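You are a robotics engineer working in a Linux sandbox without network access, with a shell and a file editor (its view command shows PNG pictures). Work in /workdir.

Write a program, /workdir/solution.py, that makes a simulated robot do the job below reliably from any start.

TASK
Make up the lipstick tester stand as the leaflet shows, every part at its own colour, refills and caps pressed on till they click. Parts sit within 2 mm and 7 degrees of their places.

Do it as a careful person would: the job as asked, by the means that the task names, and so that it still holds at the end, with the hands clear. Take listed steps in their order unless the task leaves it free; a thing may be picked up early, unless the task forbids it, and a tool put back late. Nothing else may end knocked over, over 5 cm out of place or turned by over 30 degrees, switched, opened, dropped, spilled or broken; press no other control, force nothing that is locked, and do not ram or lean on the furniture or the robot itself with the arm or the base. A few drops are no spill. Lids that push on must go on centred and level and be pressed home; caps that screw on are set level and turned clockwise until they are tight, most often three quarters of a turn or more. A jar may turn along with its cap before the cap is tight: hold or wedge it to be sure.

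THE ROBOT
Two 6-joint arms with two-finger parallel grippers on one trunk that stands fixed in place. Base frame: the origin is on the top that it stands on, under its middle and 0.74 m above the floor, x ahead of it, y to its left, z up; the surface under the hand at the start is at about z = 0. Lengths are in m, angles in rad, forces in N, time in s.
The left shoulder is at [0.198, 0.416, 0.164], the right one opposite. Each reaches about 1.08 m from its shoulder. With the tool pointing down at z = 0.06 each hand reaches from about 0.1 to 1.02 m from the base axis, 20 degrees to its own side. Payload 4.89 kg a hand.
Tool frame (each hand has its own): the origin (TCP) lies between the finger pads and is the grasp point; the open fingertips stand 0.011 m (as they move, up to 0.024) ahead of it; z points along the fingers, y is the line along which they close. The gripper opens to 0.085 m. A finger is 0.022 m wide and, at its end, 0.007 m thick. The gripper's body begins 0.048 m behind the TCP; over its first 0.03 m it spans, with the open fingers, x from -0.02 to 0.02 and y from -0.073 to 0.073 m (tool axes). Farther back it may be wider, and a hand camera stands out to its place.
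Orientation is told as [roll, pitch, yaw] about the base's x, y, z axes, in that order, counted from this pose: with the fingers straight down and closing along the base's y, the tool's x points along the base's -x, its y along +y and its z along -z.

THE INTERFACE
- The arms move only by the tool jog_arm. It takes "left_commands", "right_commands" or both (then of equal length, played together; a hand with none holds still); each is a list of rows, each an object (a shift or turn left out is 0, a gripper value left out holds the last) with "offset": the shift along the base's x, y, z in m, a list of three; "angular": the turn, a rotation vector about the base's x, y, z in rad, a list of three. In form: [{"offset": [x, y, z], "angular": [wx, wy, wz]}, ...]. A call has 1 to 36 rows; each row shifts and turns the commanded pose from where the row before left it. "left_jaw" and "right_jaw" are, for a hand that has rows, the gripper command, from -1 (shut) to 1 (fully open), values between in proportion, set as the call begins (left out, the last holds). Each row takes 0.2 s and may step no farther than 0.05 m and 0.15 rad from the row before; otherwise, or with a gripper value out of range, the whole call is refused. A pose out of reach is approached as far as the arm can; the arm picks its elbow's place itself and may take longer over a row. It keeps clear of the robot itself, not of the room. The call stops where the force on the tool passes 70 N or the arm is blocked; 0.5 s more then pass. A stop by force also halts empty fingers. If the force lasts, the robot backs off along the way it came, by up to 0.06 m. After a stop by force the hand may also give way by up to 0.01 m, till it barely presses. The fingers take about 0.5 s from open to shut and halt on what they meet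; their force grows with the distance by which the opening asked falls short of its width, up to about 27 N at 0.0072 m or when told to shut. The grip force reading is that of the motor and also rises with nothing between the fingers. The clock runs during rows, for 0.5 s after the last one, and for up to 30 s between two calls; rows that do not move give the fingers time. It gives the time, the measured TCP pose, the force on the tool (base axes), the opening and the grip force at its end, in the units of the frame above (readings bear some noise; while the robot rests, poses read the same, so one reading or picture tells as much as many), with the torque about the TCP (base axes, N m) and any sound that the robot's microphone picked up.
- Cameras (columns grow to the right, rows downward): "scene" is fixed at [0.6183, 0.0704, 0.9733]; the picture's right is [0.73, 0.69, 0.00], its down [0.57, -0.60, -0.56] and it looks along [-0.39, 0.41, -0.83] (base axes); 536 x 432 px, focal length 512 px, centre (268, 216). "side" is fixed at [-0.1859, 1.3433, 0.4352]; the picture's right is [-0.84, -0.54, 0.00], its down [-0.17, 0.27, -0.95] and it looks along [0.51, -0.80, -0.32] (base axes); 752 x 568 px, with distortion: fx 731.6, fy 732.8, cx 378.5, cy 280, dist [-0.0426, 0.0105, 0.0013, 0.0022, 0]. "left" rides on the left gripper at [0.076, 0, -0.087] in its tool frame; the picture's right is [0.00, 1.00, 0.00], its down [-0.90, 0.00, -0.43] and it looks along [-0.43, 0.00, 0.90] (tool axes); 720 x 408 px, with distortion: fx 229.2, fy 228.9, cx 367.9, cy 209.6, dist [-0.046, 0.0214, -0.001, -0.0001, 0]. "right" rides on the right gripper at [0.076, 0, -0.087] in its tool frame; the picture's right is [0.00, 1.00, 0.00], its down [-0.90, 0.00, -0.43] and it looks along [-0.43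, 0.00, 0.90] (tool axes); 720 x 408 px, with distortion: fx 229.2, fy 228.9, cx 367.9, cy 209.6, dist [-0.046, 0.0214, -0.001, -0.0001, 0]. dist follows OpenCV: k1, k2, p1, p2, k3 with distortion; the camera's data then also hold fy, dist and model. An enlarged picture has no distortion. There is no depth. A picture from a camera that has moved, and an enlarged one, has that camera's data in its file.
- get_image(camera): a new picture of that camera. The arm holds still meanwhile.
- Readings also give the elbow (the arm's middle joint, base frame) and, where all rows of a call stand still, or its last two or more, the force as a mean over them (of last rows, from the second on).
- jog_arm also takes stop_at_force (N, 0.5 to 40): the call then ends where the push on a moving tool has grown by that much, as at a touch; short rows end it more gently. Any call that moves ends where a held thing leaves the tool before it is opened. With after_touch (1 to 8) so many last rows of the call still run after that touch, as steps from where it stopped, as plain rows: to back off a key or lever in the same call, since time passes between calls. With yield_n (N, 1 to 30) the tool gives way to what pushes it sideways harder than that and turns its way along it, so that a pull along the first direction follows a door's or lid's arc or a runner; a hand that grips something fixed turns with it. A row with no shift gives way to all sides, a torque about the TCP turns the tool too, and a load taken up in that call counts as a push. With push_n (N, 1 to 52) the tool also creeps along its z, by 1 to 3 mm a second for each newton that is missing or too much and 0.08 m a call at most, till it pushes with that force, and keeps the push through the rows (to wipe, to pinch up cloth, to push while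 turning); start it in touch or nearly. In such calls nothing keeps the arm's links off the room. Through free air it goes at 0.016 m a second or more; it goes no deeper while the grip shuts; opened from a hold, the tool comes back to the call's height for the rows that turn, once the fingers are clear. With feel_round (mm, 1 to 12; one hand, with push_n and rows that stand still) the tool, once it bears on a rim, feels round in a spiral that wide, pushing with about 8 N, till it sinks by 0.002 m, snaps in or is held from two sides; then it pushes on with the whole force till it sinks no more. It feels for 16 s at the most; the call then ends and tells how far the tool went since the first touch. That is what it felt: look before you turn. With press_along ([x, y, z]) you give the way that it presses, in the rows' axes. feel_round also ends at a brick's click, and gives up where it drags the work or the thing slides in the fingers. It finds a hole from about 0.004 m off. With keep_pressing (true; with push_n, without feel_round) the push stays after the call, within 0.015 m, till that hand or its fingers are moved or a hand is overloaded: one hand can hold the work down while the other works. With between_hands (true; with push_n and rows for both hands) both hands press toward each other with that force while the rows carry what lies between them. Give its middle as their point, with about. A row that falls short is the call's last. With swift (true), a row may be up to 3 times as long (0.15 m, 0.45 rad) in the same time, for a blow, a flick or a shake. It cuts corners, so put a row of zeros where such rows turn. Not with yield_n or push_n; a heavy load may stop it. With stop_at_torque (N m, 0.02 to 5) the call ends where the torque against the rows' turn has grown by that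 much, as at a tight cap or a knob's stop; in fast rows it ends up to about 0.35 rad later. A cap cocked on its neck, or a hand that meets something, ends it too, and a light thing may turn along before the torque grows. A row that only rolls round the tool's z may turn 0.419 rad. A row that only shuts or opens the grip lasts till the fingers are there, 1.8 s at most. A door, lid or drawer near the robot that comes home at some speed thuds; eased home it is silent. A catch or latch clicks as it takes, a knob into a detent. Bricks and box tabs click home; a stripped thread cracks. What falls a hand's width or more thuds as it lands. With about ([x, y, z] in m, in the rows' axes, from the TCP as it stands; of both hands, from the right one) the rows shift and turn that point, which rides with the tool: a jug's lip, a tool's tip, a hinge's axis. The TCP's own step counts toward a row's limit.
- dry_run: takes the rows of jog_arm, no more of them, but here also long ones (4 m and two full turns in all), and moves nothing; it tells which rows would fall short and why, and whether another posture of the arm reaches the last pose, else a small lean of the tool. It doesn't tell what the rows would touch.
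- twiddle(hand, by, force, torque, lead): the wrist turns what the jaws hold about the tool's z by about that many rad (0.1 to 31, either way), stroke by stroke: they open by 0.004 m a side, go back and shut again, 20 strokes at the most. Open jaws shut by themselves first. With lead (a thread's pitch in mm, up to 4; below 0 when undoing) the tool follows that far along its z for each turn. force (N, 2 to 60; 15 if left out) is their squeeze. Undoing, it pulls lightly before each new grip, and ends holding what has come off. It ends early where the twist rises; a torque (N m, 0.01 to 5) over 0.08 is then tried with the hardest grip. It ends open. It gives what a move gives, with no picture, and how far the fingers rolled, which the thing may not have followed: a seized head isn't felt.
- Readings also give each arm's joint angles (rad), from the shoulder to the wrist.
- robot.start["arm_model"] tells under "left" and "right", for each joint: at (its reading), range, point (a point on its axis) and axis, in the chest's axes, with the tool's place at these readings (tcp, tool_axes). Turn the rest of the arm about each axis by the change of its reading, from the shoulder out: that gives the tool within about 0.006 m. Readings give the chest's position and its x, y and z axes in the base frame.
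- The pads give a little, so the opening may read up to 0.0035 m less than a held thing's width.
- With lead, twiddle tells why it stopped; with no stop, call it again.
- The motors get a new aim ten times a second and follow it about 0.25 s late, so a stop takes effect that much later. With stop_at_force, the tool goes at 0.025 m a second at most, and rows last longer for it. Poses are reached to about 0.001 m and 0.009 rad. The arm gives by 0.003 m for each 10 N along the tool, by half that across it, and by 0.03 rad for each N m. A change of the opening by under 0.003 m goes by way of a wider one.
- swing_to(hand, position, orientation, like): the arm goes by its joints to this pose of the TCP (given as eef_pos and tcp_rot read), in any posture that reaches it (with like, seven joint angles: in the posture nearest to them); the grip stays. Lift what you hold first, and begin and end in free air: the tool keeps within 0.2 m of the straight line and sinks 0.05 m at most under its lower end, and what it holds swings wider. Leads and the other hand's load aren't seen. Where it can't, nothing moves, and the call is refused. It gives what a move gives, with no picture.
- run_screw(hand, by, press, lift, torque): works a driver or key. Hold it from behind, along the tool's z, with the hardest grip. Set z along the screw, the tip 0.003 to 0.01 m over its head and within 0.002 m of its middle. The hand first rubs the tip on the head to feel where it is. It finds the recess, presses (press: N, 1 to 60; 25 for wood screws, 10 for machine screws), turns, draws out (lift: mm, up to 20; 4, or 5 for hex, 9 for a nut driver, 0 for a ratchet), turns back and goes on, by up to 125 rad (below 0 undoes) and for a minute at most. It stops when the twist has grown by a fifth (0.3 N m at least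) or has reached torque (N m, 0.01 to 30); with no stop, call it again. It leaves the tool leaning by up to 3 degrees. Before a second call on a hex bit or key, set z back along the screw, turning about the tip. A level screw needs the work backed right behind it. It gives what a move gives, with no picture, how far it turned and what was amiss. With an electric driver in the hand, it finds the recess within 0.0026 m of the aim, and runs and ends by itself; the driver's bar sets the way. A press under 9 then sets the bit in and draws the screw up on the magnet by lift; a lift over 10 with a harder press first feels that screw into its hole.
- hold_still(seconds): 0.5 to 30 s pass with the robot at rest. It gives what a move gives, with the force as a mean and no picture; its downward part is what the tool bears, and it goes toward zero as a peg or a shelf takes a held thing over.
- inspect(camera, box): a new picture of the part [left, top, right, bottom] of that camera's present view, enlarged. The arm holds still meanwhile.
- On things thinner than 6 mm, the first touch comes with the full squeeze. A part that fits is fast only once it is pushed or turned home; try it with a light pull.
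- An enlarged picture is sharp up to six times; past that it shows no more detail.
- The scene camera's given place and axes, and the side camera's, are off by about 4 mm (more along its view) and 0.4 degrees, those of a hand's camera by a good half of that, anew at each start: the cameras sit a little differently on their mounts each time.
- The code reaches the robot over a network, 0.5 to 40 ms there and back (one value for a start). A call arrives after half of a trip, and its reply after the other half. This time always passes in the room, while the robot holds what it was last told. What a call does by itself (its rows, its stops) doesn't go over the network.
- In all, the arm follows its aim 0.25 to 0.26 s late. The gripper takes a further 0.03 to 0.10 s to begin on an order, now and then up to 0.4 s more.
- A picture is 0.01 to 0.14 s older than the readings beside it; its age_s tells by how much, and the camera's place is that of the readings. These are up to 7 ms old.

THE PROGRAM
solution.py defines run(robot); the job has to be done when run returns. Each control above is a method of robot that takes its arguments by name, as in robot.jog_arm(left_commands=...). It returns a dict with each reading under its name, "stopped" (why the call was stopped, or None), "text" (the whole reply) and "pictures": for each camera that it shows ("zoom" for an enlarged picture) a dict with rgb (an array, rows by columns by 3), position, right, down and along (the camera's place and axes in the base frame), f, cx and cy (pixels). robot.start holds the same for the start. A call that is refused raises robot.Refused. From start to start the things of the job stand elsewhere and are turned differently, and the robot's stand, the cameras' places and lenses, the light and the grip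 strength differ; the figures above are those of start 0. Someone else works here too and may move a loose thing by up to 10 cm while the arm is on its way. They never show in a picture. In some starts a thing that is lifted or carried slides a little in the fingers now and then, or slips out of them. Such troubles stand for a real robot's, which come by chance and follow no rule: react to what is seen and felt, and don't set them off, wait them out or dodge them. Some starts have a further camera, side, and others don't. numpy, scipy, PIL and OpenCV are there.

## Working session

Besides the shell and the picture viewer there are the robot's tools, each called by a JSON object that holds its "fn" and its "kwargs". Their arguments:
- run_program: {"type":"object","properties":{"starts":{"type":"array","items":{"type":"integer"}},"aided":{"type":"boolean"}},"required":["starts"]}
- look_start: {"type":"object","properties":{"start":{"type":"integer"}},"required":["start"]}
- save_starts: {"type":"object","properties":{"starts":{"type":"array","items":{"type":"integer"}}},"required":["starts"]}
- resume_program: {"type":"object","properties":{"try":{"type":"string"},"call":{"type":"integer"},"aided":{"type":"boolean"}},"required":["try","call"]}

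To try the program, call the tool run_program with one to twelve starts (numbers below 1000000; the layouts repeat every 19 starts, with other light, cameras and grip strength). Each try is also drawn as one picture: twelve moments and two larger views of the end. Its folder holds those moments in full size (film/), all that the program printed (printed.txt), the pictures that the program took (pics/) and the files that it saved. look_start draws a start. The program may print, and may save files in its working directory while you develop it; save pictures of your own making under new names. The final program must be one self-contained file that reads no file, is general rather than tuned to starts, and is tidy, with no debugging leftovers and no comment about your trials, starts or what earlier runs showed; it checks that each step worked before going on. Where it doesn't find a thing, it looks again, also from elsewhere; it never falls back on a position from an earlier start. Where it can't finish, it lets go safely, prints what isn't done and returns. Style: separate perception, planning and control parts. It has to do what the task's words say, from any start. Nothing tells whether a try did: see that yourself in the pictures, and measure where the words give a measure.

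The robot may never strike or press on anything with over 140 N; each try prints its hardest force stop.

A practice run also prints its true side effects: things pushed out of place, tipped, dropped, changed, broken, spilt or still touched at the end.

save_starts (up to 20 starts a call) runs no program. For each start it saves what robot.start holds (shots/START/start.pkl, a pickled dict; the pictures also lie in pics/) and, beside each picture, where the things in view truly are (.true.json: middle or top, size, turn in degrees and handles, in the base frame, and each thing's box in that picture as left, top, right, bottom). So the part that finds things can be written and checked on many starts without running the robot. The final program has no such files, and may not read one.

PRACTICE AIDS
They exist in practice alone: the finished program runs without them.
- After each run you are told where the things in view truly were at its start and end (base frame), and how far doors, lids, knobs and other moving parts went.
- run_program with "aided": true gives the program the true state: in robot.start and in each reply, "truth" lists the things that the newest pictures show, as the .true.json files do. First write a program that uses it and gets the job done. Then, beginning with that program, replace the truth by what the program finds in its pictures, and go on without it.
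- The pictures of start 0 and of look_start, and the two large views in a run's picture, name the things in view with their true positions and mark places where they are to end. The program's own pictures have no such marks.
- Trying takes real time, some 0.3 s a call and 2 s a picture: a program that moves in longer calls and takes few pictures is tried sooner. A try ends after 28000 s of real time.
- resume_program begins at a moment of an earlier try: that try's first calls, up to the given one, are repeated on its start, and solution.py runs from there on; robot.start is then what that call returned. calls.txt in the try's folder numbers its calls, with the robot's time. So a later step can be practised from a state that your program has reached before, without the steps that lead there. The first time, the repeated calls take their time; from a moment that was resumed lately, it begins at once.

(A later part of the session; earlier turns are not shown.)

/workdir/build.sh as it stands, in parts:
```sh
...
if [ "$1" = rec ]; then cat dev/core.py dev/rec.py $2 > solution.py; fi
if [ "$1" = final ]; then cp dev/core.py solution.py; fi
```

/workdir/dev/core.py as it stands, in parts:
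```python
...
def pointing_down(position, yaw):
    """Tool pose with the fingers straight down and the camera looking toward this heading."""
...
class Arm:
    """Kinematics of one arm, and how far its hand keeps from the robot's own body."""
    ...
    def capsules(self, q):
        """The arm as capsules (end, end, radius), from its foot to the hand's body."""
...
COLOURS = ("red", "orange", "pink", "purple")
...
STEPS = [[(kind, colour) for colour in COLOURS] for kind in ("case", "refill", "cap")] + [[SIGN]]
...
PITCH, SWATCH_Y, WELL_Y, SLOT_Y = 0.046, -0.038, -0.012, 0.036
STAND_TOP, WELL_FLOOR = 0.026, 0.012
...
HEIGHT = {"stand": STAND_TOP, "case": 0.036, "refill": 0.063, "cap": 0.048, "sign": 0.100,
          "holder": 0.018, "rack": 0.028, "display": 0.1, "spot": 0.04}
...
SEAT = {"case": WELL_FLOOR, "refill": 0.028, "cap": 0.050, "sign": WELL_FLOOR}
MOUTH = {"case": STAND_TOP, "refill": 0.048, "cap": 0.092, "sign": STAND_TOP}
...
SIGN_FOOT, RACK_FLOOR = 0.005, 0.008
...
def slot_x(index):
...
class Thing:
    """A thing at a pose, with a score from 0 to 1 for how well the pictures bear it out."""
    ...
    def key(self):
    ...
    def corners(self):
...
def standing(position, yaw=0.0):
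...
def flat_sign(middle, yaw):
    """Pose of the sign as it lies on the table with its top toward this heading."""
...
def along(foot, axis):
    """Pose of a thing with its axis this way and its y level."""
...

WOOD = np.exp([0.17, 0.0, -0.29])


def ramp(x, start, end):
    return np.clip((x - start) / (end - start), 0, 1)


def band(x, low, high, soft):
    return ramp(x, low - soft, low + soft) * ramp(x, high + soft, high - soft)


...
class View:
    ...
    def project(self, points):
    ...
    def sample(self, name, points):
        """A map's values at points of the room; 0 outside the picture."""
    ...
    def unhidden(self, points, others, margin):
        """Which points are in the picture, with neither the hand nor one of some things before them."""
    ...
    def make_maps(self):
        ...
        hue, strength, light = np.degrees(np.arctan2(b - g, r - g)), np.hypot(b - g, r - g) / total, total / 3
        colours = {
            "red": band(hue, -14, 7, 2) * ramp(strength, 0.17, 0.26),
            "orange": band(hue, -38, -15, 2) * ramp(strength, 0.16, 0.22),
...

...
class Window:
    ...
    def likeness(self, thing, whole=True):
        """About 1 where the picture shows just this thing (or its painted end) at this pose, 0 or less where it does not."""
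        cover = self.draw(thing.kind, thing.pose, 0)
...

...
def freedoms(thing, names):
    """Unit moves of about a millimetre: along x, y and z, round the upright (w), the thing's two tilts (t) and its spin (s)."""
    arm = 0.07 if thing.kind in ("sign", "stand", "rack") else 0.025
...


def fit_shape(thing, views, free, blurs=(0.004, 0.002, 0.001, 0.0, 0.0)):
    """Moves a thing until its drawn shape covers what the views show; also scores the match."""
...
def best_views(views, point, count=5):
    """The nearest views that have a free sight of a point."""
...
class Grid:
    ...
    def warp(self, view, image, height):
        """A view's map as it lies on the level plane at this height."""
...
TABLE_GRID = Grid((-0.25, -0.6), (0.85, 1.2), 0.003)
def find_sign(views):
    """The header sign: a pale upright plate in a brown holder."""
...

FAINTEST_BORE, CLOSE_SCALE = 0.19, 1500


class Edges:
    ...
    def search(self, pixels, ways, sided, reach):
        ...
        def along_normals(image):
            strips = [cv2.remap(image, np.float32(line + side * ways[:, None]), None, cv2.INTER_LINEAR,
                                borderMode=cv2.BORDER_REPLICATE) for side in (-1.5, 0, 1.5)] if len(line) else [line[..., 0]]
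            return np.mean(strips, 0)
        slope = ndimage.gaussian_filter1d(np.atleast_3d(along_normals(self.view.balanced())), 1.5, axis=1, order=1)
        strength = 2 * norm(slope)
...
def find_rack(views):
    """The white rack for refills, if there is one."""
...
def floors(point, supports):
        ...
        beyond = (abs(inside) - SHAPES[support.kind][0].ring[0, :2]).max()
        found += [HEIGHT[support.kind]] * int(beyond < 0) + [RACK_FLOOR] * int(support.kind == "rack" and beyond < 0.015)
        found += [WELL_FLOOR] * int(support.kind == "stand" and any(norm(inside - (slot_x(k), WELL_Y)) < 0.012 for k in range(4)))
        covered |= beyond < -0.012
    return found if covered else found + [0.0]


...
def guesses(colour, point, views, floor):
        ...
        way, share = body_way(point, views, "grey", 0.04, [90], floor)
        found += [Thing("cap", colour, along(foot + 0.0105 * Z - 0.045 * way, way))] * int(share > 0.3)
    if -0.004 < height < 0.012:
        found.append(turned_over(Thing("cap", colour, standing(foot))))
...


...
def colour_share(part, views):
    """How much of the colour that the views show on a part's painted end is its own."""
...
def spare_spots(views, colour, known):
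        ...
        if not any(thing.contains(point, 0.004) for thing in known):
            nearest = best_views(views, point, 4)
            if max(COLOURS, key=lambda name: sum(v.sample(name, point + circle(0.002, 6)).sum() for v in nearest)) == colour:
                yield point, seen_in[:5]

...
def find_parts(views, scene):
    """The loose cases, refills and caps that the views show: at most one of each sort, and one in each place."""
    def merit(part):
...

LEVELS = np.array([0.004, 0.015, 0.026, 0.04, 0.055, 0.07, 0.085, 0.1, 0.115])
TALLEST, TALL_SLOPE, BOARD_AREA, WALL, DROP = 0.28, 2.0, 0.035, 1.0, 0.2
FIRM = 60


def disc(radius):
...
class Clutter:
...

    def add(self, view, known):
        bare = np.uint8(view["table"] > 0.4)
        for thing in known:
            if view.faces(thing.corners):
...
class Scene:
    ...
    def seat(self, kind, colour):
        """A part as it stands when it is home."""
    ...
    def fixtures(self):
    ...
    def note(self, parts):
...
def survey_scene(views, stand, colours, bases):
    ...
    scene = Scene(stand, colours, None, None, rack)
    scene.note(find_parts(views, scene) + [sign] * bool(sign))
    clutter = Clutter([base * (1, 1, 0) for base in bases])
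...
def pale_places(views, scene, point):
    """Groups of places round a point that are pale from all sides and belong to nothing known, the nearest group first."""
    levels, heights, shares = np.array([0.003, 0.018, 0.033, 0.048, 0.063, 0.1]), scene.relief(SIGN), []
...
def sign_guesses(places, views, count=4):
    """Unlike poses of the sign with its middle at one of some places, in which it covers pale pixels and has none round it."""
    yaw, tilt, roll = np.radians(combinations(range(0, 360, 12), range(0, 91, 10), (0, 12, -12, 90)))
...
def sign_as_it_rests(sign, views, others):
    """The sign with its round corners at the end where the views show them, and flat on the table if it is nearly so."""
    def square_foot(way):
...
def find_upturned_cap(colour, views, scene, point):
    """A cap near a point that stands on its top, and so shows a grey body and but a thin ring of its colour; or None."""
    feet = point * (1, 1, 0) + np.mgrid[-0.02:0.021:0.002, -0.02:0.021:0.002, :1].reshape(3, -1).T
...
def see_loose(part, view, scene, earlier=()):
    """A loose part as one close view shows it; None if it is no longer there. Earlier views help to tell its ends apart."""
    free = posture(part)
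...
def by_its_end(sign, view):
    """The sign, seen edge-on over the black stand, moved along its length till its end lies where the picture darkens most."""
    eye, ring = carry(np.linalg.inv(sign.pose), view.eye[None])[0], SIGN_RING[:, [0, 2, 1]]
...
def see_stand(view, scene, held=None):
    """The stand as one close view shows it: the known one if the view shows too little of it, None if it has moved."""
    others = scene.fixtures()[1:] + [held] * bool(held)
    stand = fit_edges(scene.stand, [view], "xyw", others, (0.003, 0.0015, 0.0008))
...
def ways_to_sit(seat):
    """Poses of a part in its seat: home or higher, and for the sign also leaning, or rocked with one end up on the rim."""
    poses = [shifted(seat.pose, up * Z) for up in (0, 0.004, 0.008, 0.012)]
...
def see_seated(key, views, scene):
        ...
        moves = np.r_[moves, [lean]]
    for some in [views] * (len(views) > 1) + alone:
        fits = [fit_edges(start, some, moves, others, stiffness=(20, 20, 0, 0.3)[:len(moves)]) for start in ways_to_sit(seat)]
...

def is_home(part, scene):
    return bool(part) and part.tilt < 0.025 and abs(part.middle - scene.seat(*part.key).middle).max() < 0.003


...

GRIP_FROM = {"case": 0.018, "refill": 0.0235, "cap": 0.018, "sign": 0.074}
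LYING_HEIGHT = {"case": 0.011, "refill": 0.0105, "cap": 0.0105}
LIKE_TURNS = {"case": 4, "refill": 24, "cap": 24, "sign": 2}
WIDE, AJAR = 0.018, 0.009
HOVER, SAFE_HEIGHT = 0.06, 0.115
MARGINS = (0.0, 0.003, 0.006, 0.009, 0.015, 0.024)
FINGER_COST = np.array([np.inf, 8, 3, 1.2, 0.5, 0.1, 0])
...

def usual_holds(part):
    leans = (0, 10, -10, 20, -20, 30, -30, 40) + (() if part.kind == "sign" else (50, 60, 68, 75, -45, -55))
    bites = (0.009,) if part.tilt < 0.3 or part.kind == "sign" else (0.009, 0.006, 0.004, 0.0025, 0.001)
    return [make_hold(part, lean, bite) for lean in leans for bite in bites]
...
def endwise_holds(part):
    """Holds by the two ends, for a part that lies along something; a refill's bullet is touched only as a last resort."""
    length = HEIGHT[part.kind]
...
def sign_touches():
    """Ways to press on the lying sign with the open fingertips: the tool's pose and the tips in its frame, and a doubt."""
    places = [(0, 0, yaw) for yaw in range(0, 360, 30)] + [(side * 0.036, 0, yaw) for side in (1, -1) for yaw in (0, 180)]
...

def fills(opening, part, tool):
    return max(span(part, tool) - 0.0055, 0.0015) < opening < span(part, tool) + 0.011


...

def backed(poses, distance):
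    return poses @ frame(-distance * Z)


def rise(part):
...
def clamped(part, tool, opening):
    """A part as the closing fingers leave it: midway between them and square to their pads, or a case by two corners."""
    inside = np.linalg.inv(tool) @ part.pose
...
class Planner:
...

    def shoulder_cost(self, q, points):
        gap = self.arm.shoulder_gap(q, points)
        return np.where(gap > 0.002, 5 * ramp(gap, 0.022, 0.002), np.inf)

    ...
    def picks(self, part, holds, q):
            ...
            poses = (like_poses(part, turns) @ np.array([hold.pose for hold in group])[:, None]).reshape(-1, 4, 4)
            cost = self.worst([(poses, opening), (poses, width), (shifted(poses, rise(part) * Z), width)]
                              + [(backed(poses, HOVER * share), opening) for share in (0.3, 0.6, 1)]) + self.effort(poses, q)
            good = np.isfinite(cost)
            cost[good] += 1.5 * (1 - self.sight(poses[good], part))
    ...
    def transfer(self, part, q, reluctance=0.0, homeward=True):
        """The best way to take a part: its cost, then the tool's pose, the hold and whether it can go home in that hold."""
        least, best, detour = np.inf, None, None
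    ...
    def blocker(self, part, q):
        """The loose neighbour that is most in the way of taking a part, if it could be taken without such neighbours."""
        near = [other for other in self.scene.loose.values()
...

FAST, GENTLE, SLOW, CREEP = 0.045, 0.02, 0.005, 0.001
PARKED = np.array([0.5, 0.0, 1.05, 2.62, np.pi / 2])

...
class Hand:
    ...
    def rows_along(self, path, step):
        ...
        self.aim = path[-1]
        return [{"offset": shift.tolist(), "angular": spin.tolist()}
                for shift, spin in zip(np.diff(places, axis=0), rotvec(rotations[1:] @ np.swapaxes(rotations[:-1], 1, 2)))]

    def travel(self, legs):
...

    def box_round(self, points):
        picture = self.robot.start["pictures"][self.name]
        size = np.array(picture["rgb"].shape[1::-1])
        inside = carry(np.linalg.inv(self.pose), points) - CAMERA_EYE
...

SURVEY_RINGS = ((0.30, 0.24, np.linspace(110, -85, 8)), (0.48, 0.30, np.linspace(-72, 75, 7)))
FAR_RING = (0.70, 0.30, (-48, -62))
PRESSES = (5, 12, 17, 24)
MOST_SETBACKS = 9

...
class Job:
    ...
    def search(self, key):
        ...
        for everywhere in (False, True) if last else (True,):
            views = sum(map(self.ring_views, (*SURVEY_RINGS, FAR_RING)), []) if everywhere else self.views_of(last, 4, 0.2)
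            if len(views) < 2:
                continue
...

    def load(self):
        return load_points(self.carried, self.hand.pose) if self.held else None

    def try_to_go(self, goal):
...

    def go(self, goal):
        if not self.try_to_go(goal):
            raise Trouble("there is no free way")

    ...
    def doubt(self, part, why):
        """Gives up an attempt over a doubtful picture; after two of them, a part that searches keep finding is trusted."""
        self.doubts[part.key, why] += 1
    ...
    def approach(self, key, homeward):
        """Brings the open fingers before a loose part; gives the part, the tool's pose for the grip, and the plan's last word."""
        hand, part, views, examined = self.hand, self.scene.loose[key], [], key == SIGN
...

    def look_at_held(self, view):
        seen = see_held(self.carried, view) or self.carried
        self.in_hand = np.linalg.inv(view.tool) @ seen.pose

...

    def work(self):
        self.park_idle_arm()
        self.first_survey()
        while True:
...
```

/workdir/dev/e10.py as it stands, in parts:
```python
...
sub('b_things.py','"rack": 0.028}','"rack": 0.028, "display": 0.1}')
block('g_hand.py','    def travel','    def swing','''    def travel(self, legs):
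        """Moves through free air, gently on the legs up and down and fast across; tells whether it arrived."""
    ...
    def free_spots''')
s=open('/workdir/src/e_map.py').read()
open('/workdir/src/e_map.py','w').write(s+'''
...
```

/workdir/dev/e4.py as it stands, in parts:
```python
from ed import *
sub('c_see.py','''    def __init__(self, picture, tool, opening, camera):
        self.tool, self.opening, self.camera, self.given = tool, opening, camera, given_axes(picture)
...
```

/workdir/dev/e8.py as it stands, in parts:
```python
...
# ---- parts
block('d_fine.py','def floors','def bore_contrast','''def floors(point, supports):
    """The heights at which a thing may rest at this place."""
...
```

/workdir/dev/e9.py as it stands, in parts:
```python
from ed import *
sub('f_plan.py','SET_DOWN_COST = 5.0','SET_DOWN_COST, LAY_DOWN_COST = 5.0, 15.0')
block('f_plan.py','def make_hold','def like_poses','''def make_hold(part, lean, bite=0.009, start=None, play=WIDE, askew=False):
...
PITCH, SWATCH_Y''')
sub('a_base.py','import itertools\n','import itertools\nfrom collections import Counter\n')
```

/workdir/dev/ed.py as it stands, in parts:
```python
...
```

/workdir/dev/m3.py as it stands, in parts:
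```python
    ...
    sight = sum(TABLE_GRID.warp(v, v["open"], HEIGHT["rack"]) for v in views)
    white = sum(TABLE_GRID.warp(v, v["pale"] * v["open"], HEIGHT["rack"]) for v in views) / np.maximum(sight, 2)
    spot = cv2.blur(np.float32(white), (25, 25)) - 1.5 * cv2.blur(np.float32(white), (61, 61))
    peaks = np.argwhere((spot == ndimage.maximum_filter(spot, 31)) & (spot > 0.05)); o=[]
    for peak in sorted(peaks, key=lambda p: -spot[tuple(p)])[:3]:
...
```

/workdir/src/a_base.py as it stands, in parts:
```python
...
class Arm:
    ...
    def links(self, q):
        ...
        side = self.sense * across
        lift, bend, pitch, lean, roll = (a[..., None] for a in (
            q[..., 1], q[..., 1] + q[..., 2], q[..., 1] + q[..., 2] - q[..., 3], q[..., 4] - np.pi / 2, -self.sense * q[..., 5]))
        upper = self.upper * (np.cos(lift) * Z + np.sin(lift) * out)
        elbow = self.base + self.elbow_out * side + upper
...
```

```bash
cd /workdir && python3 - <<'E'
import sys; sys.path.insert(0,'dev')
from ed import *
sub('c_see.py','About 1 where the picture shows just this thing (or its painted end) at this pose, 0 or less where it does not.','About 1 where the picture shows just this thing (or its painted end) at this pose, else 0 or less.')
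sub('c_see.py',"Unit moves of about a millimetre: along x, y and z, round the upright (w), the thing's two tilts (t) and its spin (s).","Moves of about a millimetre: along x, y and z, round the upright (w), the two tilts (t) and the spin (s).")
sub('e_map.py',"Groups of places round a point that are pale from all sides and belong to nothing known, the nearest group first.","Groups of places round a point that are pale from all sides and belong to nothing known, the nearest first.")
sub('e_map.py',"Unlike poses of the sign with its middle at one of some places, in which it covers pale pixels and has none round it.","Unlike poses of the sign with its middle at one of some places, in which it just covers a pale patch.")
sub('e_map.py',"The sign with its round corners at the end where the views show them, and flat on the table if it is nearly so.","The sign with its round corners where the views show them, and flat on the table if it is nearly so.")
sub('e_map.py',"A cap near a point that stands on its top, and so shows a grey body and but a thin ring of its colour; or None.","A cap near a point that stands on its top, and so shows a grey body and a thin ring of colour; or None.")
sub('e_map.py',"A loose part as one close view shows it; None if it is no longer there. Earlier views help to tell its ends apart.","A loose part as one close view shows it, or None if it is gone. Earlier views help to tell its ends apart.")
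sub('e_map.py',"The sign, seen edge-on over the black stand, moved along its length till its end lies where the picture darkens most.","The sign, seen edge-on over the black stand, moved lengthwise till it ends where the picture darkens most.")
sub('e_map.py',"Poses of a part in its seat: home or higher, and for the sign also leaning, or rocked with one end up on the rim.","Poses of a part in its seat: home or higher, and for the sign also leaning or with one end up on the rim.")
sub('f_plan.py',"Holds by the two ends, for a part that lies along something; a refill's bullet is touched only as a last resort.","Holds by the two ends, for a part that lies along something; for a refill they are the last resort.")
sub('f_plan.py',"Ways to press on the lying sign with the open fingertips: the tool's pose and the tips in its frame, and a doubt.","Ways to press on the lying sign with the open fingers: the tool's pose and the tips in its frame, and a cost.")
sub('f_plan.py',"A part as the closing fingers leave it: midway between them and square to their pads, or a case by two corners.","A part as the closing fingers leave it: midway between them and square to them, or a case by two corners.")
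sub('f_plan.py',"The best way to take a part: its cost, then the tool's pose, the hold and whether it can go home in that hold.","The best way to take a part: its cost, then the tool's pose, the hold and whether it can go straight home.")
sub('f_plan.py',"The loose neighbour that is most in the way of taking a part, if it could be taken without such neighbours.","The loose neighbour most in the way of taking a part, if it could be taken without such neighbours.")
sub('h_job.py',"Gives up an attempt over a doubtful picture; after two of them, a part that searches keep finding is trusted.","Gives up an attempt over a doubtful picture; after two, a part that searches keep finding is trusted.")
sub('h_job.py',"Brings the open fingers before a loose part; gives the part, the tool's pose for the grip, and the plan's last word.","Brings the open fingers before a part; gives it, the pose for the grip and whether it can go straight home.")
E
cat > dev/wrap.py <<'E'
"""Wraps the long lines of a file without changing its syntax tree."""
import ast,io,sys,tokenize
W=120
def breaks(src,row):
    toks=list(tokenize.generate_tokens(io.StringIO(src).readline)); stack=[]; out=[]; first=None; prev=None; logical=[]
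    for t in toks:
        if t.type in (tokenize.INDENT,tokenize.DEDENT,tokenize.NL,tokenize.COMMENT): continue
        if t.type==tokenize.NEWLINE:
            if t.start[0]>=row: return out,logical
            logical=[]; prev=None; continue
        if t.start[0]==row and prev and prev.end[0]==row:
            pr=None; binary=prev.type!=tokenize.OP and prev.string not in('return','in','else','if','and','or','not','yield') or prev.string in ')]}'
            if t.string=='for': pr=0
            elif prev.string==',': pr=1.5
            elif t.string in('if','else') and logical: pr=1
            elif t.string=='or': pr=2
            elif t.string=='and': pr=2.3
            elif t.string in('+','-','&','|') and binary: pr=3
            elif t.string in('*','/','@','<','>') and binary: pr=5
            if pr is not None and t.string not in ')]}': out.append((len(stack),pr,prev.end[1],t.start[1],stack[-1] if stack else None))
        if t.type==tokenize.OP and t.string in '([{': stack.append(t.end[1])
        if t.type==tokenize.OP and t.string in ')]}': stack.pop()
        logical.append((t,len(stack))); prev=t
def wrap(src):
    skip=set()
    while True:
        lines=src.split('\n'); row=next((i+1 for i,l in enumerate(lines) if len(l)>W and l not in skip),None)
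        if row is None: return src
        line=lines[row-1]; cands,logical=breaks(src,row); best=None
        single=logical[0][0].start[0]==logical[-1][0].end[0]
        head=[t for t,d in logical if d==0 and t.string in('=','+=','&=','*=','return','if','elif')]
        for depth,pr,a,b,col in cands:
            if depth==0:
                if not single or not head or pr<=0 or head[0].end[1]>=a: continue
                h=head[0].end[1]+1; cond=head[0].string in('if','elif')
                if logical[0][0].string=='for': continue
                l1=line[:h]+'('+line[h:a]; rest=line[b:]; rest=rest[:-1]+'):' if cond else rest+')'
                l2=' '*(h+1+4*(cond and head[0].string=='if'))+rest
            else: l1,l2=line[:a],' '*col+line[b:]
            if len(l1)>W: continue
            cost=depth*3+pr+(depth==0)*1.5+20*(len(l2)>W)+3*(len(l2.strip())<14)+3*(len(l1.strip())<35)+(len(l2)-len(l2.lstrip()))/30+abs(len(l1.strip())-1.3*len(l2.strip()))/100
            if best is None or cost<best[0]: best=(cost,l1,l2)
        if not best: skip.add(line); print('cannot wrap',row,line); continue
        lines[row-1:row]=best[1:]; src='\n'.join(lines)
src=open(sys.argv[1]).read(); out=wrap(src)
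assert ast.dump(ast.parse(src))==ast.dump(ast.parse(out))
open(sys.argv[2],'w').write(out)
E
sed -i 's#cp dev/core.py solution.py#python3 dev/wrap.py dev/core.py solution.py#' build.sh; sh build.sh final; diff dev/core.py solution.py | grep '^>' | cut -c3-
```

```text
cannot wrap 2323         """Brings the open fingers before a part; gives it, the pose for the grip and whether it can go straight home."""
            q[..., 1], q[..., 1] + q[..., 2], q[..., 1] + q[..., 2] - q[..., 3],
                                                                q[..., 4] - np.pi / 2, -self.sense * q[..., 5]))
        housing, bulge, upper = (segment_distance(points, a[..., None, :], b[..., None, :]) - r
                                 for a, b, r in self.capsules(q)[2:5])
    "refill": [Prism(circle(0.0076), 0.0015, 0.020, "gold", "gold"), *SHAPES["refill"][1:3],
               Prism(circle(0.0061), 0.0425, 0.059, "colour")],
        self.lens = np.array([[picture["f"], 0, picture["cx"]],
                              [0, picture.get("fy", picture["f"]), picture["cy"]], [0, 0, 1]])
            "pink": band(hue, -2, 26, 3) * band(strength - 0.1 * ramp(hue, 6, 10) * ramp(strength, 0.2, 0.3),
                                                0.09, 0.27, 0.025),
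            mask = cv2.morphologyEx(np.uint8(self[colour] > 0.5), cv2.MORPH_CLOSE,
                                    np.ones((2 * zoom - 1,) * 2, np.uint8))
        self.seen = {s.side: cut(thing.colour if s.side == "colour" else s.side)
                     for s in SHAPES[thing.kind] if s.side != "clear"}
        terms = [self.weight * (cover[paint] - seen) * (0.6 if paint == "gold" else 1)
                 for paint, seen in self.seen.items()]
        filled = {paint: (c * seen[paint]).sum() / ((c * np.maximum(self.open, seen[paint])).sum() + 3)
                  for paint, c in cover.items()}
        swatches = np.mean([view.sample(colours[k] if colours else "any", carry(poses, inner[k])).mean(-1)
                            for k in range(4)], 0)
                count = int(np.clip(norm(end - start) / 0.0015, 12
                                    if thing.kind == "sign" and start[1] != end[1] else 1, 24))
                                borderMode=cv2.BORDER_REPLICATE)
                      for side in (-1.5, 0, 1.5)] if len(line) else [line[..., 0]]
        self.weights = self.trust * ramp(here, 0.008,
                                         0.03) * np.minimum(liking[rows, best] + 0.1, 1) * (merit[rows, best] > 0)
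        return dot(self.view.project(carry(pose, self.points)) - self.targets,
                   self.normals) / (0.3 + 0.00012 * self.scale)
        x = -np.linalg.solve((slope * w) @ slope.T + np.diag(np.broadcast_to(priors, count) ** -2.0),
                             (slope * w) @ base)
        score = ((weights * (abs(errors(step)[:len(weights)]) < 2)).sum()
                 / (sum(edges.trust.sum() for edges in found) + 3))
    white = np.float32(sum(TABLE_GRID.warp(v, v["pale"] * v["open"], HEIGHT["rack"])
                           for v in views) / np.maximum(sight, 2))
            rough = fit_shape(Thing("rack", "", standing(centre, yaw)), near,
                              "xyw", (0.008, 0.008, 0.005, 0.004, 0.002, 0.002, 0.0))
        found += ([HEIGHT[support.kind]] * int(beyond < 0)
                  + [RACK_FLOOR] * int(support.kind == "rack" and beyond < 0.015))
        found += [WELL_FLOOR] * int(support.kind == "stand"
                                    and any(norm(inside - (slot_x(k), WELL_Y)) < 0.012 for k in range(4)))
    points = carry(case.pose, np.r_[circle(0.003, 8), circle(0.006, 12),
                                    circle(0.0088, 12), square(0.0085, 0.0085)] + 0.0355 * Z)
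    share = np.mean([v.sample(paint, point - ways[:, None] * np.linspace(0.014, reach, 6)[:, None]).mean(1)
                     for v in views], 0)
        found += [Thing("case", colour, along(foot + 0.011 * Z - 0.018 * way, way))
                  for way in heading(np.radians([0, 45, 90, 135]))]
    fits = sorted((fit_shape(part, views, free, (0.003, 0.002, 0.001)) for part in fits[:12]),
                  key=lambda part: -part.score)
            yield replace(part, score=(rough.score + part.score) / 2
                          * ramp(colour_share(part, views), 0.1, 0.6) - handicap)
            if max(COLOURS, key=lambda name: sum(v.sample(name, point + circle(0.002, 6)).sum()
                                                 for v in nearest)) == colour:
        rejected = sum(other.key == part.key and norm(np.subtract(other.ends, part.ends)).max() < 0.015
                       for other in scene.rejected)
    parts = [part for part in candidates(views, scene.fixtures(), scene.supports())
             if part.score > 0.25 and part.key not in scene.seated]
        place = next((k for k, other in enumerate(places)
                      if segment_distance(part.middle, *other.ends) < 0.016), len(places))
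            hull = np.maximum(hull, np.minimum(TALL_SLOPE * aslant, TALLEST)
                              * (aslant > 4 * abs(rows) * TABLE_GRID.cell))
        return part.score > 0.5 and (not known or norm(part.middle - known.middle) > 0.012
                                     or part.score > known.score + 0.05)
    searched = (footprint(point + circle(0.24))
                & (cv2.dilate(np.uint8(scene.table), disc(0.03)) > 0) & (scene.clutter < 0.03))
    rim = np.array([(x, 0, z) for x in (-0.082, -0.05, 0.05, 0.082)
                    for z in (-0.062, -0.03, 0.03, 0.062) if (abs(x) > 0.07) != (abs(z) > 0.05)])
        merits.append(sum((v.sample("pale", inner) - v.sample("table", inner)).mean(1)
                          - 0.7 * v.sample("pale", outer).mean(1) for v in views))
        if len(found) < count and all(norm(sign.corners[:, None] - other.corners).min(0).max() > 0.025
                                      for other in found):
        return np.mean(np.concatenate([v.sample("pale", tips)[v.unhidden(tips, others, 0.001)]
                                       for v in views] + [[0.5]]))
            if (shown > 1 and sign.corners[:, 2].min() > -0.004
                    and scene.table[footprint(sign.middle + circle(0.04, 8))].any()):
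    ring = {name: sum(view.sample(name, carry(cap.pose, circle(0.0104) + 0.043 * Z)).sum() for view in views)
            for name in COLOURS}
    _, _, stats, middles = cv2.connectedComponentsWithStats(cv2.morphologyEx(np.uint8(covered),
                                                                             cv2.MORPH_OPEN, disc(0.003)))
    found = [(TABLE_GRID.point(*middle[::-1]), min(area / (600 if key == SIGN else 40), 1))
             for middle, area in zip(middles[1:], stats[1:, 4])]
    seen = max((fit_edges(start, [view], free, hiding(scene, part)) for start in (part, rough)),
               key=lambda fit: fit.score)
    moves = 0.001 * np.array([np.r_[closing, 0 * X], np.r_[axis, 0 * X],
                              np.r_[np.cross(closing, axis), 0 * X], np.r_[pivot, closing] / lever])
    fall = -ndimage.gaussian_filter1d(np.log(view.sample("light", lines).mean(0) + 0.02),
                                      3, order=1) * (abs(slides) < 0.006)
    coloured = np.concatenate([view.sample(colour, points)[view.unhidden(points, others, 0.002)]
                               for colour, points in zip(scene.colours, marks)])
        poses += [seat.pose @ frame((side * far, 0, 0.0072), turn(-side * 0.103 * Y))
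                  for far in (0.003, 0.0055, 0.008, 0.0105)]
        fits = [fit_edges(start, some, moves, others, stiffness=(20, 20, 0, 0.3)[:len(moves)])
                for start in ways_to_sit(seat)]
    doubt = (200 * shallow + 20 * (0.009 - bite) + 200 * (WIDE - play)
             + askew * (3 + 1000 * (0.009 - bite)) + bool(start) + 2 * edge_on)
    return [replace(hold, pose=shifted(hold.pose, aside * X + higher * Z),
                    doubt=hold.doubt + 20 * abs(aside) + 200 * higher, fits=True)
        return [make_hold(part, side * lean, bite, start, play)
                for side in (1, -1) for lean in (120, 132, 144, 162, 180)
    return [Hold(frame(length / 2 * Z + (bite - tip_reach(length)) * X + aside * Y,
                       np.array([side * Y, side * Z, X]).T),
    places = [(0, 0, yaw) for yaw in range(0, 360, 30)] + [(side * 0.036, 0, yaw)
                                                           for side in (1, -1) for yaw in (0, 180)]
        tool = (touch @ frame(0 * X, turn(lean * Y))
                @ frame((np.sign(lean) * PAD_HALF_WIDTH, 0, -tip_reach(FULL_OPENING))))
        points = np.concatenate([thing.skin(0.015)
                                 for thing in scene.things(part_key) if thing.kind != "stand"] + [np.zeros((0, 3))])
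        self.bounds = TABLE_GRID.low + TABLE_GRID.cell * np.percentile(np.argwhere(scene.table)[:, ::-1],
                                                                       (0.1, 99.9), 0)
        cost[index] = (2 * ramp(gap, 0.025, 0.007) + 8 * ramp(gap, 0.007, 0.003)
                       + self.shoulder_cost(q, self.tall) + self.elbow_cost(q)
                       + np.where(self.room(wrist, slice(-1, None)), 0, np.inf)
                       + BODY_COST[self.room(carry(poses[index], body))])
                              + [(backed(poses, HOVER * share), opening)
                                 for share in (0.3, 0.6, 1)]) + self.effort(poses, q)
                      in zip(group, cost.reshape(-1, turns), poses.reshape(-1, turns, 4, 4))
                      if np.isfinite(costs.min())]
        return (self.worst([(shifted(poses, lift * share * Z), opening) for share in (0, 0.3, 0.6, 1)])
                + self.effort(poses, q))
        marks = carry(np.linalg.inv(shifted(goals @ hold, 0.03 * Z)),
                      swatch_middles(self.scene.stand.pose)).reshape(-1, 3)
        cost = (norm(points - near) + 12 * np.maximum(0.08 - room[tuple(cells.T)], 0)
                + 5 * np.maximum(abs(reach - 0.36) - 0.1, 0))
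            picks = (self.picks(turned, holds, q)
                     if least > SET_DOWN_COST + 3 + LAY_DOWN_COST * (turned is not part) else [])
                detour = (SET_DOWN_COST + reluctance
                          + min(20, *(self.fitting(part, hold.pose, q)[0] for hold in upright)))
        cleared = replace(self.scene, loose={key: other
                                             for key, other in self.scene.loose.items() if other not in near})
            taking = self.worst([(backed(tools, far), hold.opening)
                                 for far in (0, -0.005, HOVER)]).reshape(-1, 2).min(1)
        covers = [(abs(offsets @ heading(yaw)) < 0.05) & (abs(offsets @ heading(yaw + np.pi / 2)) < 0.07)
                  for yaw in yaws]
                for shift, spin in zip(np.diff(places, axis=0),
                                       rotvec(rotations[1:] @ np.swapaxes(rotations[:-1], 1, 2)))]
                self.scene.stand = see_stand(self.hand.view(stand.corners),
                                             self.scene, self.held and self.carried) or stand
            views = (sum(map(self.ring_views, (*SURVEY_RINGS, FAR_RING)), [])
                     if everywhere else self.views_of(last, 4, 0.2))
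                part = replace(part, pose=shifted(nearest_like(seat, part.pose),
                                                  (origin(part.pose) - origin(seat.pose)) * Z))
            seen = (see_loose(part, views[-1], self.scene, views[:-1])
                    or self.doubt(part, "the part is not where it was"))
            if (not hand.shift_to(backed(pose, 0.008), SLOW, stop_at_force=4)
                    or not hand.shift_to(pose, 2 * CREEP, stop_at_force=4)):
                part = (see_gripped(part, hand.view(part.corners))
                        or self.doubt(part, "the part is not seen in the fingers"))
                hand.shift_to(shifted(goal, (MOUTH[kind] + 0.003 - SEAT[kind]) * Z)
                              @ np.linalg.inv(self.in_hand), 2 * CREEP)
    undone = [" ".join(key[::-1]).strip() for step in STEPS
              for key in step if not job.scene or key not in job.scene.seated]
```

```bash
cd /workdir && python3 - <<'E'
import sys; sys.path.insert(0,'dev')
from ed import *
sub('h_job.py',"Brings the open fingers before a part; gives it, the pose for the grip and whether it can go straight home.","Brings the open fingers before a part; gives it, the grip's pose and whether it can go straight home.")
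sub('a_base.py','''        lift, bend, pitch, lean, roll = (a[..., None] for a in (
            q[..., 1], q[..., 1] + q[..., 2], q[..., 1] + q[..., 2] - q[..., 3], q[..., 4] - np.pi / 2, -self.sense * q[..., 5]))
''','''        lift, lean, roll = q[..., 1:2], q[..., 4:5] - np.pi / 2, -self.sense * q[..., 5:6]
        bend = lift + q[..., 2:3]
        pitch = bend - q[..., 3:4]
''')
sub('c_see.py','''        colours = {
''','''        paleness = strength - 0.1 * ramp(hue, 6, 10) * ramp(strength, 0.2, 0.3)
        colours = {
'''.replace('paleness','tint'))
sub('c_see.py','band(strength - 0.1 * ramp(hue, 6, 10) * ramp(strength, 0.2, 0.3), 0.09, 0.27, 0.025)','band(tint, 0.09, 0.27, 0.025)')
sub('d_fine.py','''                count = int(np.clip(norm(end - start) / 0.0015, 12 if thing.kind == "sign" and start[1] != end[1] else 1, 24))
''','''                fewest = 12 if thing.kind == "sign" and start[1] != end[1] else 1
                count = int(np.clip(norm(end - start) / 0.0015, fewest, 24))
''')
sub('d_fine.py','''            strips = [cv2.remap(image, np.float32(line + side * ways[:, None]), None, cv2.INTER_LINEAR,
                                borderMode=cv2.BORDER_REPLICATE) for side in (-1.5, 0, 1.5)] if len(line) else [line[..., 0]]
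            return np.mean(strips, 0)
''','''            if not len(line):
                return line[..., 0]
            return np.mean([cv2.remap(image, np.float32(line + side * ways[:, None]), None, cv2.INTER_LINEAR,
                                      borderMode=cv2.BORDER_REPLICATE) for side in (-1.5, 0, 1.5)], 0)
''')
sub('d_fine.py','''        self.weights = self.trust * ramp(here, 0.008, 0.03) * np.minimum(liking[rows, best] + 0.1, 1) * (merit[rows, best] > 0)
''','''        self.weights = self.trust * ramp(here, 0.008, 0.03) * np.minimum(liking[rows, best] + 0.1, 1)
        self.weights *= merit[rows, best] > 0
''')
sub('d_fine.py','''        return dot(self.view.project(carry(pose, self.points)) - self.targets, self.normals) / (0.3 + 0.00012 * self.scale)
''','''        misses = self.view.project(carry(pose, self.points)) - self.targets
        return dot(misses, self.normals) / (0.3 + 0.00012 * self.scale)
''')
sub('d_fine.py','''    white = np.float32(sum(TABLE_GRID.warp(v, v["pale"] * v["open"], HEIGHT["rack"]) for v in views) / np.maximum(sight, 2))
''','''    white = sum(TABLE_GRID.warp(v, v["pale"] * v["open"], HEIGHT["rack"]) for v in views)
    white = np.float32(white / np.maximum(sight, 2))
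''')
sub('d_fine.py','''            rough = fit_shape(Thing("rack", "", standing(centre, yaw)), near, "xyw", (0.008, 0.008, 0.005, 0.004, 0.002, 0.002, 0.0))
''','''            guess = Thing("rack", "", standing(centre, yaw))
            rough = fit_shape(guess, near, "xyw", (0.008, 0.008, 0.005, 0.004, 0.002, 0.002, 0.0))
''')
sub('d_fine.py','''        found += [HEIGHT[support.kind]] * int(beyond < 0) + [RACK_FLOOR] * int(support.kind == "rack" and beyond < 0.015)
        found += [WELL_FLOOR] * int(support.kind == "stand" and any(norm(inside - (slot_x(k), WELL_Y)) < 0.012 for k in range(4)))
''','''        if beyond < 0:
            found.append(HEIGHT[support.kind])
        if support.kind == "rack" and beyond < 0.015:
            found.append(RACK_FLOOR)
        if support.kind == "stand" and any(norm(inside - (slot_x(k), WELL_Y)) < 0.012 for k in range(4)):
            found.append(WELL_FLOOR)
''')
sub('d_fine.py','''    points = carry(case.pose, np.r_[circle(0.003, 8), circle(0.006, 12), circle(0.0088, 12), square(0.0085, 0.0085)] + 0.0355 * Z)
''','''    mouth = np.r_[circle(0.003, 8), circle(0.006, 12), circle(0.0088, 12), square(0.0085, 0.0085)]
    points = carry(case.pose, mouth + 0.0355 * Z)
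''')
sub('d_fine.py','''        found += [Thing("cap", colour, along(foot + 0.0105 * Z - 0.045 * way, way))] * int(share > 0.3)
''','''        if share > 0.3:
            found.append(Thing("cap", colour, along(foot + 0.0105 * Z - 0.045 * way, way)))
''')
sub('d_fine.py','''            yield replace(part, score=(rough.score + part.score) / 2 * ramp(colour_share(part, views), 0.1, 0.6) - handicap)
''','''            score = (rough.score + part.score) / 2 * ramp(colour_share(part, views), 0.1, 0.6)
            yield replace(part, score=score - handicap)
''')
sub('d_fine.py','''            nearest = best_views(views, point, 4)
            if max(COLOURS, key=lambda name: sum(v.sample(name, point + circle(0.002, 6)).sum() for v in nearest)) == colour:
''','''            nearest, patch = best_views(views, point, 4), point + circle(0.002, 6)
            if max(COLOURS, key=lambda name: sum(v.sample(name, patch).sum() for v in nearest)) == colour:
''')
sub('e_map.py','''            hull = np.maximum(hull, np.minimum(TALL_SLOPE * aslant, TALLEST) * (aslant > 4 * abs(rows) * TABLE_GRID.cell))
''','''            shaded = aslant > 4 * abs(rows) * TABLE_GRID.cell
            hull = np.maximum(hull, np.minimum(TALL_SLOPE * aslant, TALLEST) * shaded)
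''')
sub('e_map.py','''        return np.mean(np.concatenate([v.sample("pale", tips)[v.unhidden(tips, others, 0.001)] for v in views] + [[0.5]]))
''','''        pale = [v.sample("pale", tips)[v.unhidden(tips, others, 0.001)] for v in views]
        return np.mean(np.concatenate(pale + [[0.5]]))
''')
sub('e_map.py','''    _, _, stats, middles = cv2.connectedComponentsWithStats(cv2.morphologyEx(np.uint8(covered), cv2.MORPH_OPEN, disc(0.003)))
''','''    covered = cv2.morphologyEx(np.uint8(covered), cv2.MORPH_OPEN, disc(0.003))
    _, _, stats, middles = cv2.connectedComponentsWithStats(covered)
''')
sub('e_map.py','''    fall = -ndimage.gaussian_filter1d(np.log(view.sample("light", lines).mean(0) + 0.02), 3, order=1) * (abs(slides) < 0.006)
''','''    light = np.log(view.sample("light", lines).mean(0) + 0.02)
    fall = -ndimage.gaussian_filter1d(light, 3, order=1) * (abs(slides) < 0.006)
''')
sub('f_plan.py','''    places = [(0, 0, yaw) for yaw in range(0, 360, 30)] + [(side * 0.036, 0, yaw) for side in (1, -1) for yaw in (0, 180)]
''','''    places = [(0, 0, yaw) for yaw in range(0, 360, 30)]
    places += [(side * 0.036, 0, yaw) for side in (1, -1) for yaw in (0, 180)]
''')
sub('f_plan.py','''        points = np.concatenate([thing.skin(0.015) for thing in scene.things(part_key) if thing.kind != "stand"] + [np.zeros((0, 3))])
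''','''        points = np.concatenate([thing.skin(0.015) for thing in scene.things(part_key)])
''')
sub('f_plan.py','''        self.bounds = TABLE_GRID.low + TABLE_GRID.cell * np.percentile(np.argwhere(scene.table)[:, ::-1], (0.1, 99.9), 0)
''','''        extremes = np.percentile(np.argwhere(scene.table)[:, ::-1], (0.1, 99.9), 0)
        self.bounds = TABLE_GRID.low + TABLE_GRID.cell * extremes
''')
sub('f_plan.py','''            cost = self.worst([(poses, opening), (poses, width), (shifted(poses, rise(part) * Z), width)]
                              + [(backed(poses, HOVER * share), opening) for share in (0.3, 0.6, 1)]) + self.effort(poses, q)
''','''            stages = [(poses, opening), (poses, width), (shifted(poses, rise(part) * Z), width)]
            stages += [(backed(poses, HOVER * share), opening) for share in (0.3, 0.6, 1)]
            cost = self.worst(stages) + self.effort(poses, q)
''')
sub('f_plan.py','''        cleared = replace(self.scene, loose={key: other for key, other in self.scene.loose.items() if other not in near})
        plan = near and Planner(self.arm, self.others, cleared, part.key).transfer(part, q)[1]
''','''        rest = {key: other for key, other in self.scene.loose.items() if other not in near}
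        plan = near and Planner(self.arm, self.others, replace(self.scene, loose=rest), part.key).transfer(part, q)[1]
''')
sub('g_hand.py','''        return [{"offset": shift.tolist(), "angular": spin.tolist()}
                for shift, spin in zip(np.diff(places, axis=0), rotvec(rotations[1:] @ np.swapaxes(rotations[:-1], 1, 2)))]
''','''        offsets, spins = np.diff(places, axis=0), rotvec(rotations[1:] @ np.swapaxes(rotations[:-1], 1, 2))
        return [{"offset": offset.tolist(), "angular": spin.tolist()} for offset, spin in zip(offsets, spins)]
''')
sub('h_job.py','''                self.scene.stand = see_stand(self.hand.view(stand.corners), self.scene, self.held and self.carried) or stand
''','''                view = self.hand.view(stand.corners)
                self.scene.stand = see_stand(view, self.scene, self.held and self.carried) or stand
''')
sub('h_job.py','''            views = sum(map(self.ring_views, (*SURVEY_RINGS, FAR_RING)), []) if everywhere else self.views_of(last, 4, 0.2)
''','''            if everywhere:
                views = [view for ring in (*SURVEY_RINGS, FAR_RING) for view in self.ring_views(ring)]
            else:
                views = self.views_of(last, 4, 0.2)
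''')
sub('h_job.py','''                part = replace(part, pose=shifted(nearest_like(seat, part.pose), (origin(part.pose) - origin(seat.pose)) * Z))
''','''                proud = (origin(part.pose) - origin(seat.pose)) * Z
                part = replace(part, pose=shifted(nearest_like(seat, part.pose), proud))
''')
sub('h_job.py','''                hand.shift_to(shifted(goal, (MOUTH[kind] + 0.003 - SEAT[kind]) * Z) @ np.linalg.inv(self.in_hand), 2 * CREEP)
                return goal @ np.linalg.inv(self.in_hand)
''','''                home = goal @ np.linalg.inv(self.in_hand)
                hand.shift_to(shifted(home, (MOUTH[kind] + 0.003 - SEAT[kind]) * Z), 2 * CREEP)
                return home
''')
sub('h_job.py','''    undone = [" ".join(key[::-1]).strip() for step in STEPS for key in step if not job.scene or key not in job.scene.seated]
''','''    seated = job.scene.seated if job.scene else set()
    undone = [f"{colour} {kind}".strip() for step in STEPS for kind, colour in step if (kind, colour) not in seated]
''')
sub('e_map.py','''    scene.note(find_parts(views, scene) + [sign] * bool(sign))''','''    scene.note(find_parts(views, scene) + ([sign] if sign else []))''')
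sub('e_map.py','''    others = scene.fixtures()[1:] + [held] * bool(held)''','''    others = scene.fixtures()[1:] + ([held] if held else [])''')
sub('e_map.py','''    for some in [views] * (len(views) > 1) + alone:''','''    for some in ([views] if len(views) > 1 else []) + alone:''')
# docstrings for the main steps
sub('h_job.py','''    def go(self, goal):
''','''    def go(self, goal):
        """Travels to a tool pose."""
''')
sub('h_job.py','''    def look_at_held(self, view):
''','''    def look_at_held(self, view):
        """Learns from a view how the part now sits in the fingers."""
''')
sub('h_job.py','''    def work(self):
''','''    def work(self):
        """Does part after part until a last look finds all home, or one part has had too many setbacks."""
''')
sub('h_job.py','''    def load(self):
''','''    def load(self):
        """Points on the held part in the tool's frame, or None."""
''')
sub('h_job.py','''SURVEY_RINGS = (''','''# Rings round the arm's base from which the table is surveyed: reach, height and bearings in degrees.
SURVEY_RINGS = (''')
sub('h_job.py','''PRESSES = (5, 12, 17, 24)
''','''
# The forces at which one push after another stops while a part is pressed home.
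PRESSES = (5, 12, 17, 24)
''')
sub('g_hand.py','''FAST, GENTLE, SLOW, CREEP = 0.045, 0.02, 0.005, 0.001
PARKED =''','''# Lengths of a row of jog_arm.
FAST, GENTLE, SLOW, CREEP = 0.045, 0.02, 0.005, 0.001

# The idle arm's first five joints.
PARKED =''')
sub('f_plan.py','''GRIP_FROM = {''','''# The height on a part at which the pads begin, that of its axis as it lies, and the turns that leave it alike.
GRIP_FROM = {''')
sub('f_plan.py','''WIDE, AJAR = 0.018, 0.009
HOVER, SAFE_HEIGHT = 0.06, 0.115
MARGINS =''','''
# How much wider than a part the fingers open; how far before a grip they halt; how high a part is lined up.
WIDE, AJAR = 0.018, 0.009
HOVER, SAFE_HEIGHT = 0.06, 0.115

# Gaps to things on the table, and the cost of a pose by the number of them that it keeps.
MARGINS =''')
sub('e_map.py','''LEVELS = np.array(''','''# The levels at which clutter is carved out, and what is assumed of it above them.
LEVELS = np.array(''')
sub('e_map.py','''FIRM = 60
''','''
# The stiffness that keeps a fit from moving along a freedom.
FIRM = 60
''')
sub('d_fine.py','''FAINTEST_BORE, CLOSE_SCALE = 0.19, 1500
''','''# The least contrast of a case's bore, and the pixels per metre from which a view counts as close.
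FAINTEST_BORE, CLOSE_SCALE = 0.19, 1500
''')
sub('c_see.py','''WOOD = np.exp(''','''# The colour that the table has in a balanced picture.
WOOD = np.exp(''')
sub('c_see.py','''def ramp(x, start, end):
''','''def ramp(x, start, end):
    """0 up to the start, 1 from the end on, and even between them."""
''')
sub('c_see.py','''def band(x, low, high, soft):
''','''def band(x, low, high, soft):
    """1 between two limits and 0 beyond them, with soft flanks."""
''')
sub('f_plan.py','''def usual_holds(part):
''','''def usual_holds(part):
    """Holds from which a part can be pressed home."""
''')
sub('f_plan.py','''def fills(opening, part, tool):
''','''def fills(opening, part, tool):
    """Whether the opening is what it should be with this part between the fingers."""
''')
sub('f_plan.py','''def backed(poses, distance):
''','''def backed(poses, distance):
    """Tool poses drawn back along the fingers."""
''')
sub('f_plan.py','''    def shoulder_cost(self, q, points):
''','''    def shoulder_cost(self, q, points):
        """The shoulder hangs low over the table, so it must keep off tall things near the arm's base."""
''')
sub('e_map.py','''    def add(self, view, known):
''','''    def add(self, view, known):
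        """Takes in a view; what lies behind the known things counts as bare."""
''')
sub('e_map.py','''def is_home(part, scene):
''','''def is_home(part, scene):
    """Whether a part was seen, upright and fully down in its seat."""
''')
sub('g_hand.py','''    def box_round(self, points):
''','''    def box_round(self, points):
        """The part of the camera's picture that holds some points of the room."""
''')
E
sh build.sh final; python3 dev/lint.py 120; awk 'length>120' solution.py; wc solution.py
cat >> dev/lib.py <<'E'
import core as _c
_c.Thing.name = property(lambda self: f"{self.colour} {self.kind}".strip())
E
head -5 dev/lib.py; head -8 dev/pl1.py dev/pl3.py dev/p1.py
```

```text
unused top ['run']
47 long lines; max 146
  2616  16687 138484 solution.py
import sys,pickle,cv2,glob,numpy as np
sys.path.insert(0,'/workdir')
from mont import mont
np.set_printoptions(precision=4,suppress=True,linewidth=170)
def load(f):
==> dev/pl1.py <==
from lib import *
from core import *
import time,resource
S=pickle.load(open('scenes.pkl','rb'))
def pole(arm,P):
    q=arm.joints(P); q=q[np.isfinite(q).all(1)]
    return min(segment_distance(np.linspace(u,v,12),np.array([-.225,.665,-.5]),np.array([-.225,.665,1.])).min()-r for u,v,r in arm.capsules(q)[4:7])
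for s in map(int,sys.argv[1:]):

==> dev/pl3.py <==
from lib import *
from core import *
S=pickle.load(open('scenes.pkl','rb'))
for s,k in [[(1,('case','orange')),(6,('refill','orange')),(8,('refill','orange'))],[(12,('refill','purple')),(13,('case','purple')),(10,('refill','orange')),(4,('case','pink'))]][int(sys.argv[1])]:
    sc0,start,_=S[s]; arm,rarm=Arm('left',start),Arm('right',start); others=TRUNK+rarm.capsules(np.array([0.5,0,1.05,2.62,np.pi/2,0.6])); q=arm.joints(pointing_down(np.array([.36,.42,.24]),0.))
    sc0.searched=[]; out=[]
    while (n:=next_part(sc0,arm.base,Counter()))!=k: sc0.loose.pop(n); sc0.seated.add(n)
    rng=np.random.default_rng(0); j=lambda t,w=0.03: t and replace(t,pose=nudged(t,np.r_[rng.normal(0,.0012,2),0,0,0,rng.normal(0,w)]))

==> dev/p1.py <==
from lib import *
from core import *
import time
for s in map(int,sys.argv[1:]):
    t0=time.time(); D,cam,V,stand,cols,parts,sign=perceive(s); T=D['truth']
    bias=stand.middle-T['black tester stand']['centre']
    false=[]; got={}
    for p in parts+[sign]:
```

```bash
cd /workdir && cat src_bak/*.py > dev/old_core.py && cat > dev/eq.py <<'E'
import sys; sys.path.insert(0,'/workdir/dev')
import rl, numpy as np, pickle, glob
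import core as new, old_core as old
def go(c):
    rl.c=c; out=[]
    for name in ('029_start145','029_start141'):
        R=rl.Run(name)
        e=[e for e in R.events if e[0]=='find_parts'][0]; vs=R.views(e); sc=R.scene(e)
        out+= [p.pose for p in c.find_parts(vs,sc)]+[c.find_sign(vs).pose,c.find_rack(vs).pose]
        s2=c.survey_scene(vs,sc.stand,sc.colours,[np.array([.06,.42,0]),np.array([.06,-.42,0])]); out+=[s2.clutter]
        out+=[x.pose for x in c.leads(c.SIGN,vs,s2)]+[x.pose for x in c.leads(('cap','red'),vs,s2)]
        arm,rarm=c.Arm('left',R.start),c.Arm('right',R.start); others=c.TRUNK+rarm.capsules(np.array([0.5,0,1.05,2.62,np.pi/2,0.6])); q=arm.joints(c.pointing_down(np.array([.36,.42,.24]),0.))
        for k in (('refill','purple'),('refill','orange'),('case','red'),c.SIGN):
            P=c.Planner(arm,others,s2,k); r=P.transfer(s2.loose[k],q); out+=[r[0]]+([r[1][0]] if r[1] else [])
        s2.loose={}; P=c.Planner(arm,others,s2,c.SIGN); sg=c.Thing('sign','',c.flat_sign(np.array([.42,.62,0]),1.0)); path=P.slide_path(sg,q); out+=[path,np.array(P.dragging(sg,path))]
        for e in R.events:
            if e[0]=='see_seated' and e[1]>300: out+=[c.see_seated(e[2][0],R.views(e),R.scene(e)).pose]
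    return out
a,b=go(old),go(new); print(len(a),len(b),max(float(np.abs(np.array(x)-np.array(y)).max()) for x,y in zip(a,b)))
E
OMP_NUM_THREADS=1 python3 dev/eq.py; grep -n "open(\|pickle\|import os\|truth" solution.py
```

```text
Traceback (most recent call last):
  File "/workdir/dev/eq.py", line 19, in <module>
    a,b=go(old),go(new); print(len(a),len(b),max(float(np.abs(np.array(x)-np.array(y)).max()) for x,y in zip(a,b)))
        ~~^^^^^
  File "/workdir/dev/eq.py", line 17, in go
    if e[0]=='see_seated' and e[1]>300: out+=[c.see_seated(e[2][0],R.views(e),R.scene(e)).pose]
                                              ^^^^^^^^^^^^^^^^^^^^^^^^^^^^^^^^^^^^^^^^^^^^^^^^
AttributeError: 'NoneType' object has no attribute 'pose'
```

```bash
cd /workdir && sed -i 's/out+=\[c.see_seated(e\[2\]\[0\],R.views(e),R.scene(e)).pose\]/out+=[getattr(c.see_seated(e[2][0],R.views(e),R.scene(e)),"pose",0.)]/' dev/eq.py && OMP_NUM_THREADS=1 python3 dev/eq.py; grep -h "see_seated.*None" runs/029*/log.txt | head -20; grep -c "see_seated.*None" runs/029*/log.txt
```

```text
74 74 0.0
#322 538s   see_seated 1 None
#349 591s   see_seated 1 None
#373 632s   see_seated 1 None
#319 541s   see_seated 1 None
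#337 570s   see_seated 1 None
#331 570s   see_seated 1 None
#336 572s   see_seated 1 None
#338 550s   see_seated 1 None
#321 531s   see_seated 1 None
#339 562s   see_seated 1 None
#317 505s   see_seated 1 None
#335 535s   see_seated 1 None
#309 509s   see_seated 1 None
#336 547s   see_seated 1 None
#354 578s   see_seated 1 None
runs/029_start140/log.txt:1
runs/029_start141/log.txt:2
runs/029_start142/log.txt:2
runs/029_start143/log.txt:1
runs/029_start144/log.txt:1
runs/029_start145/log.txt:1
runs/029_start146/log.txt:2
runs/029_start147/log.txt:2
runs/029_start148/log.txt:1
runs/029_start149/log.txt:2
```

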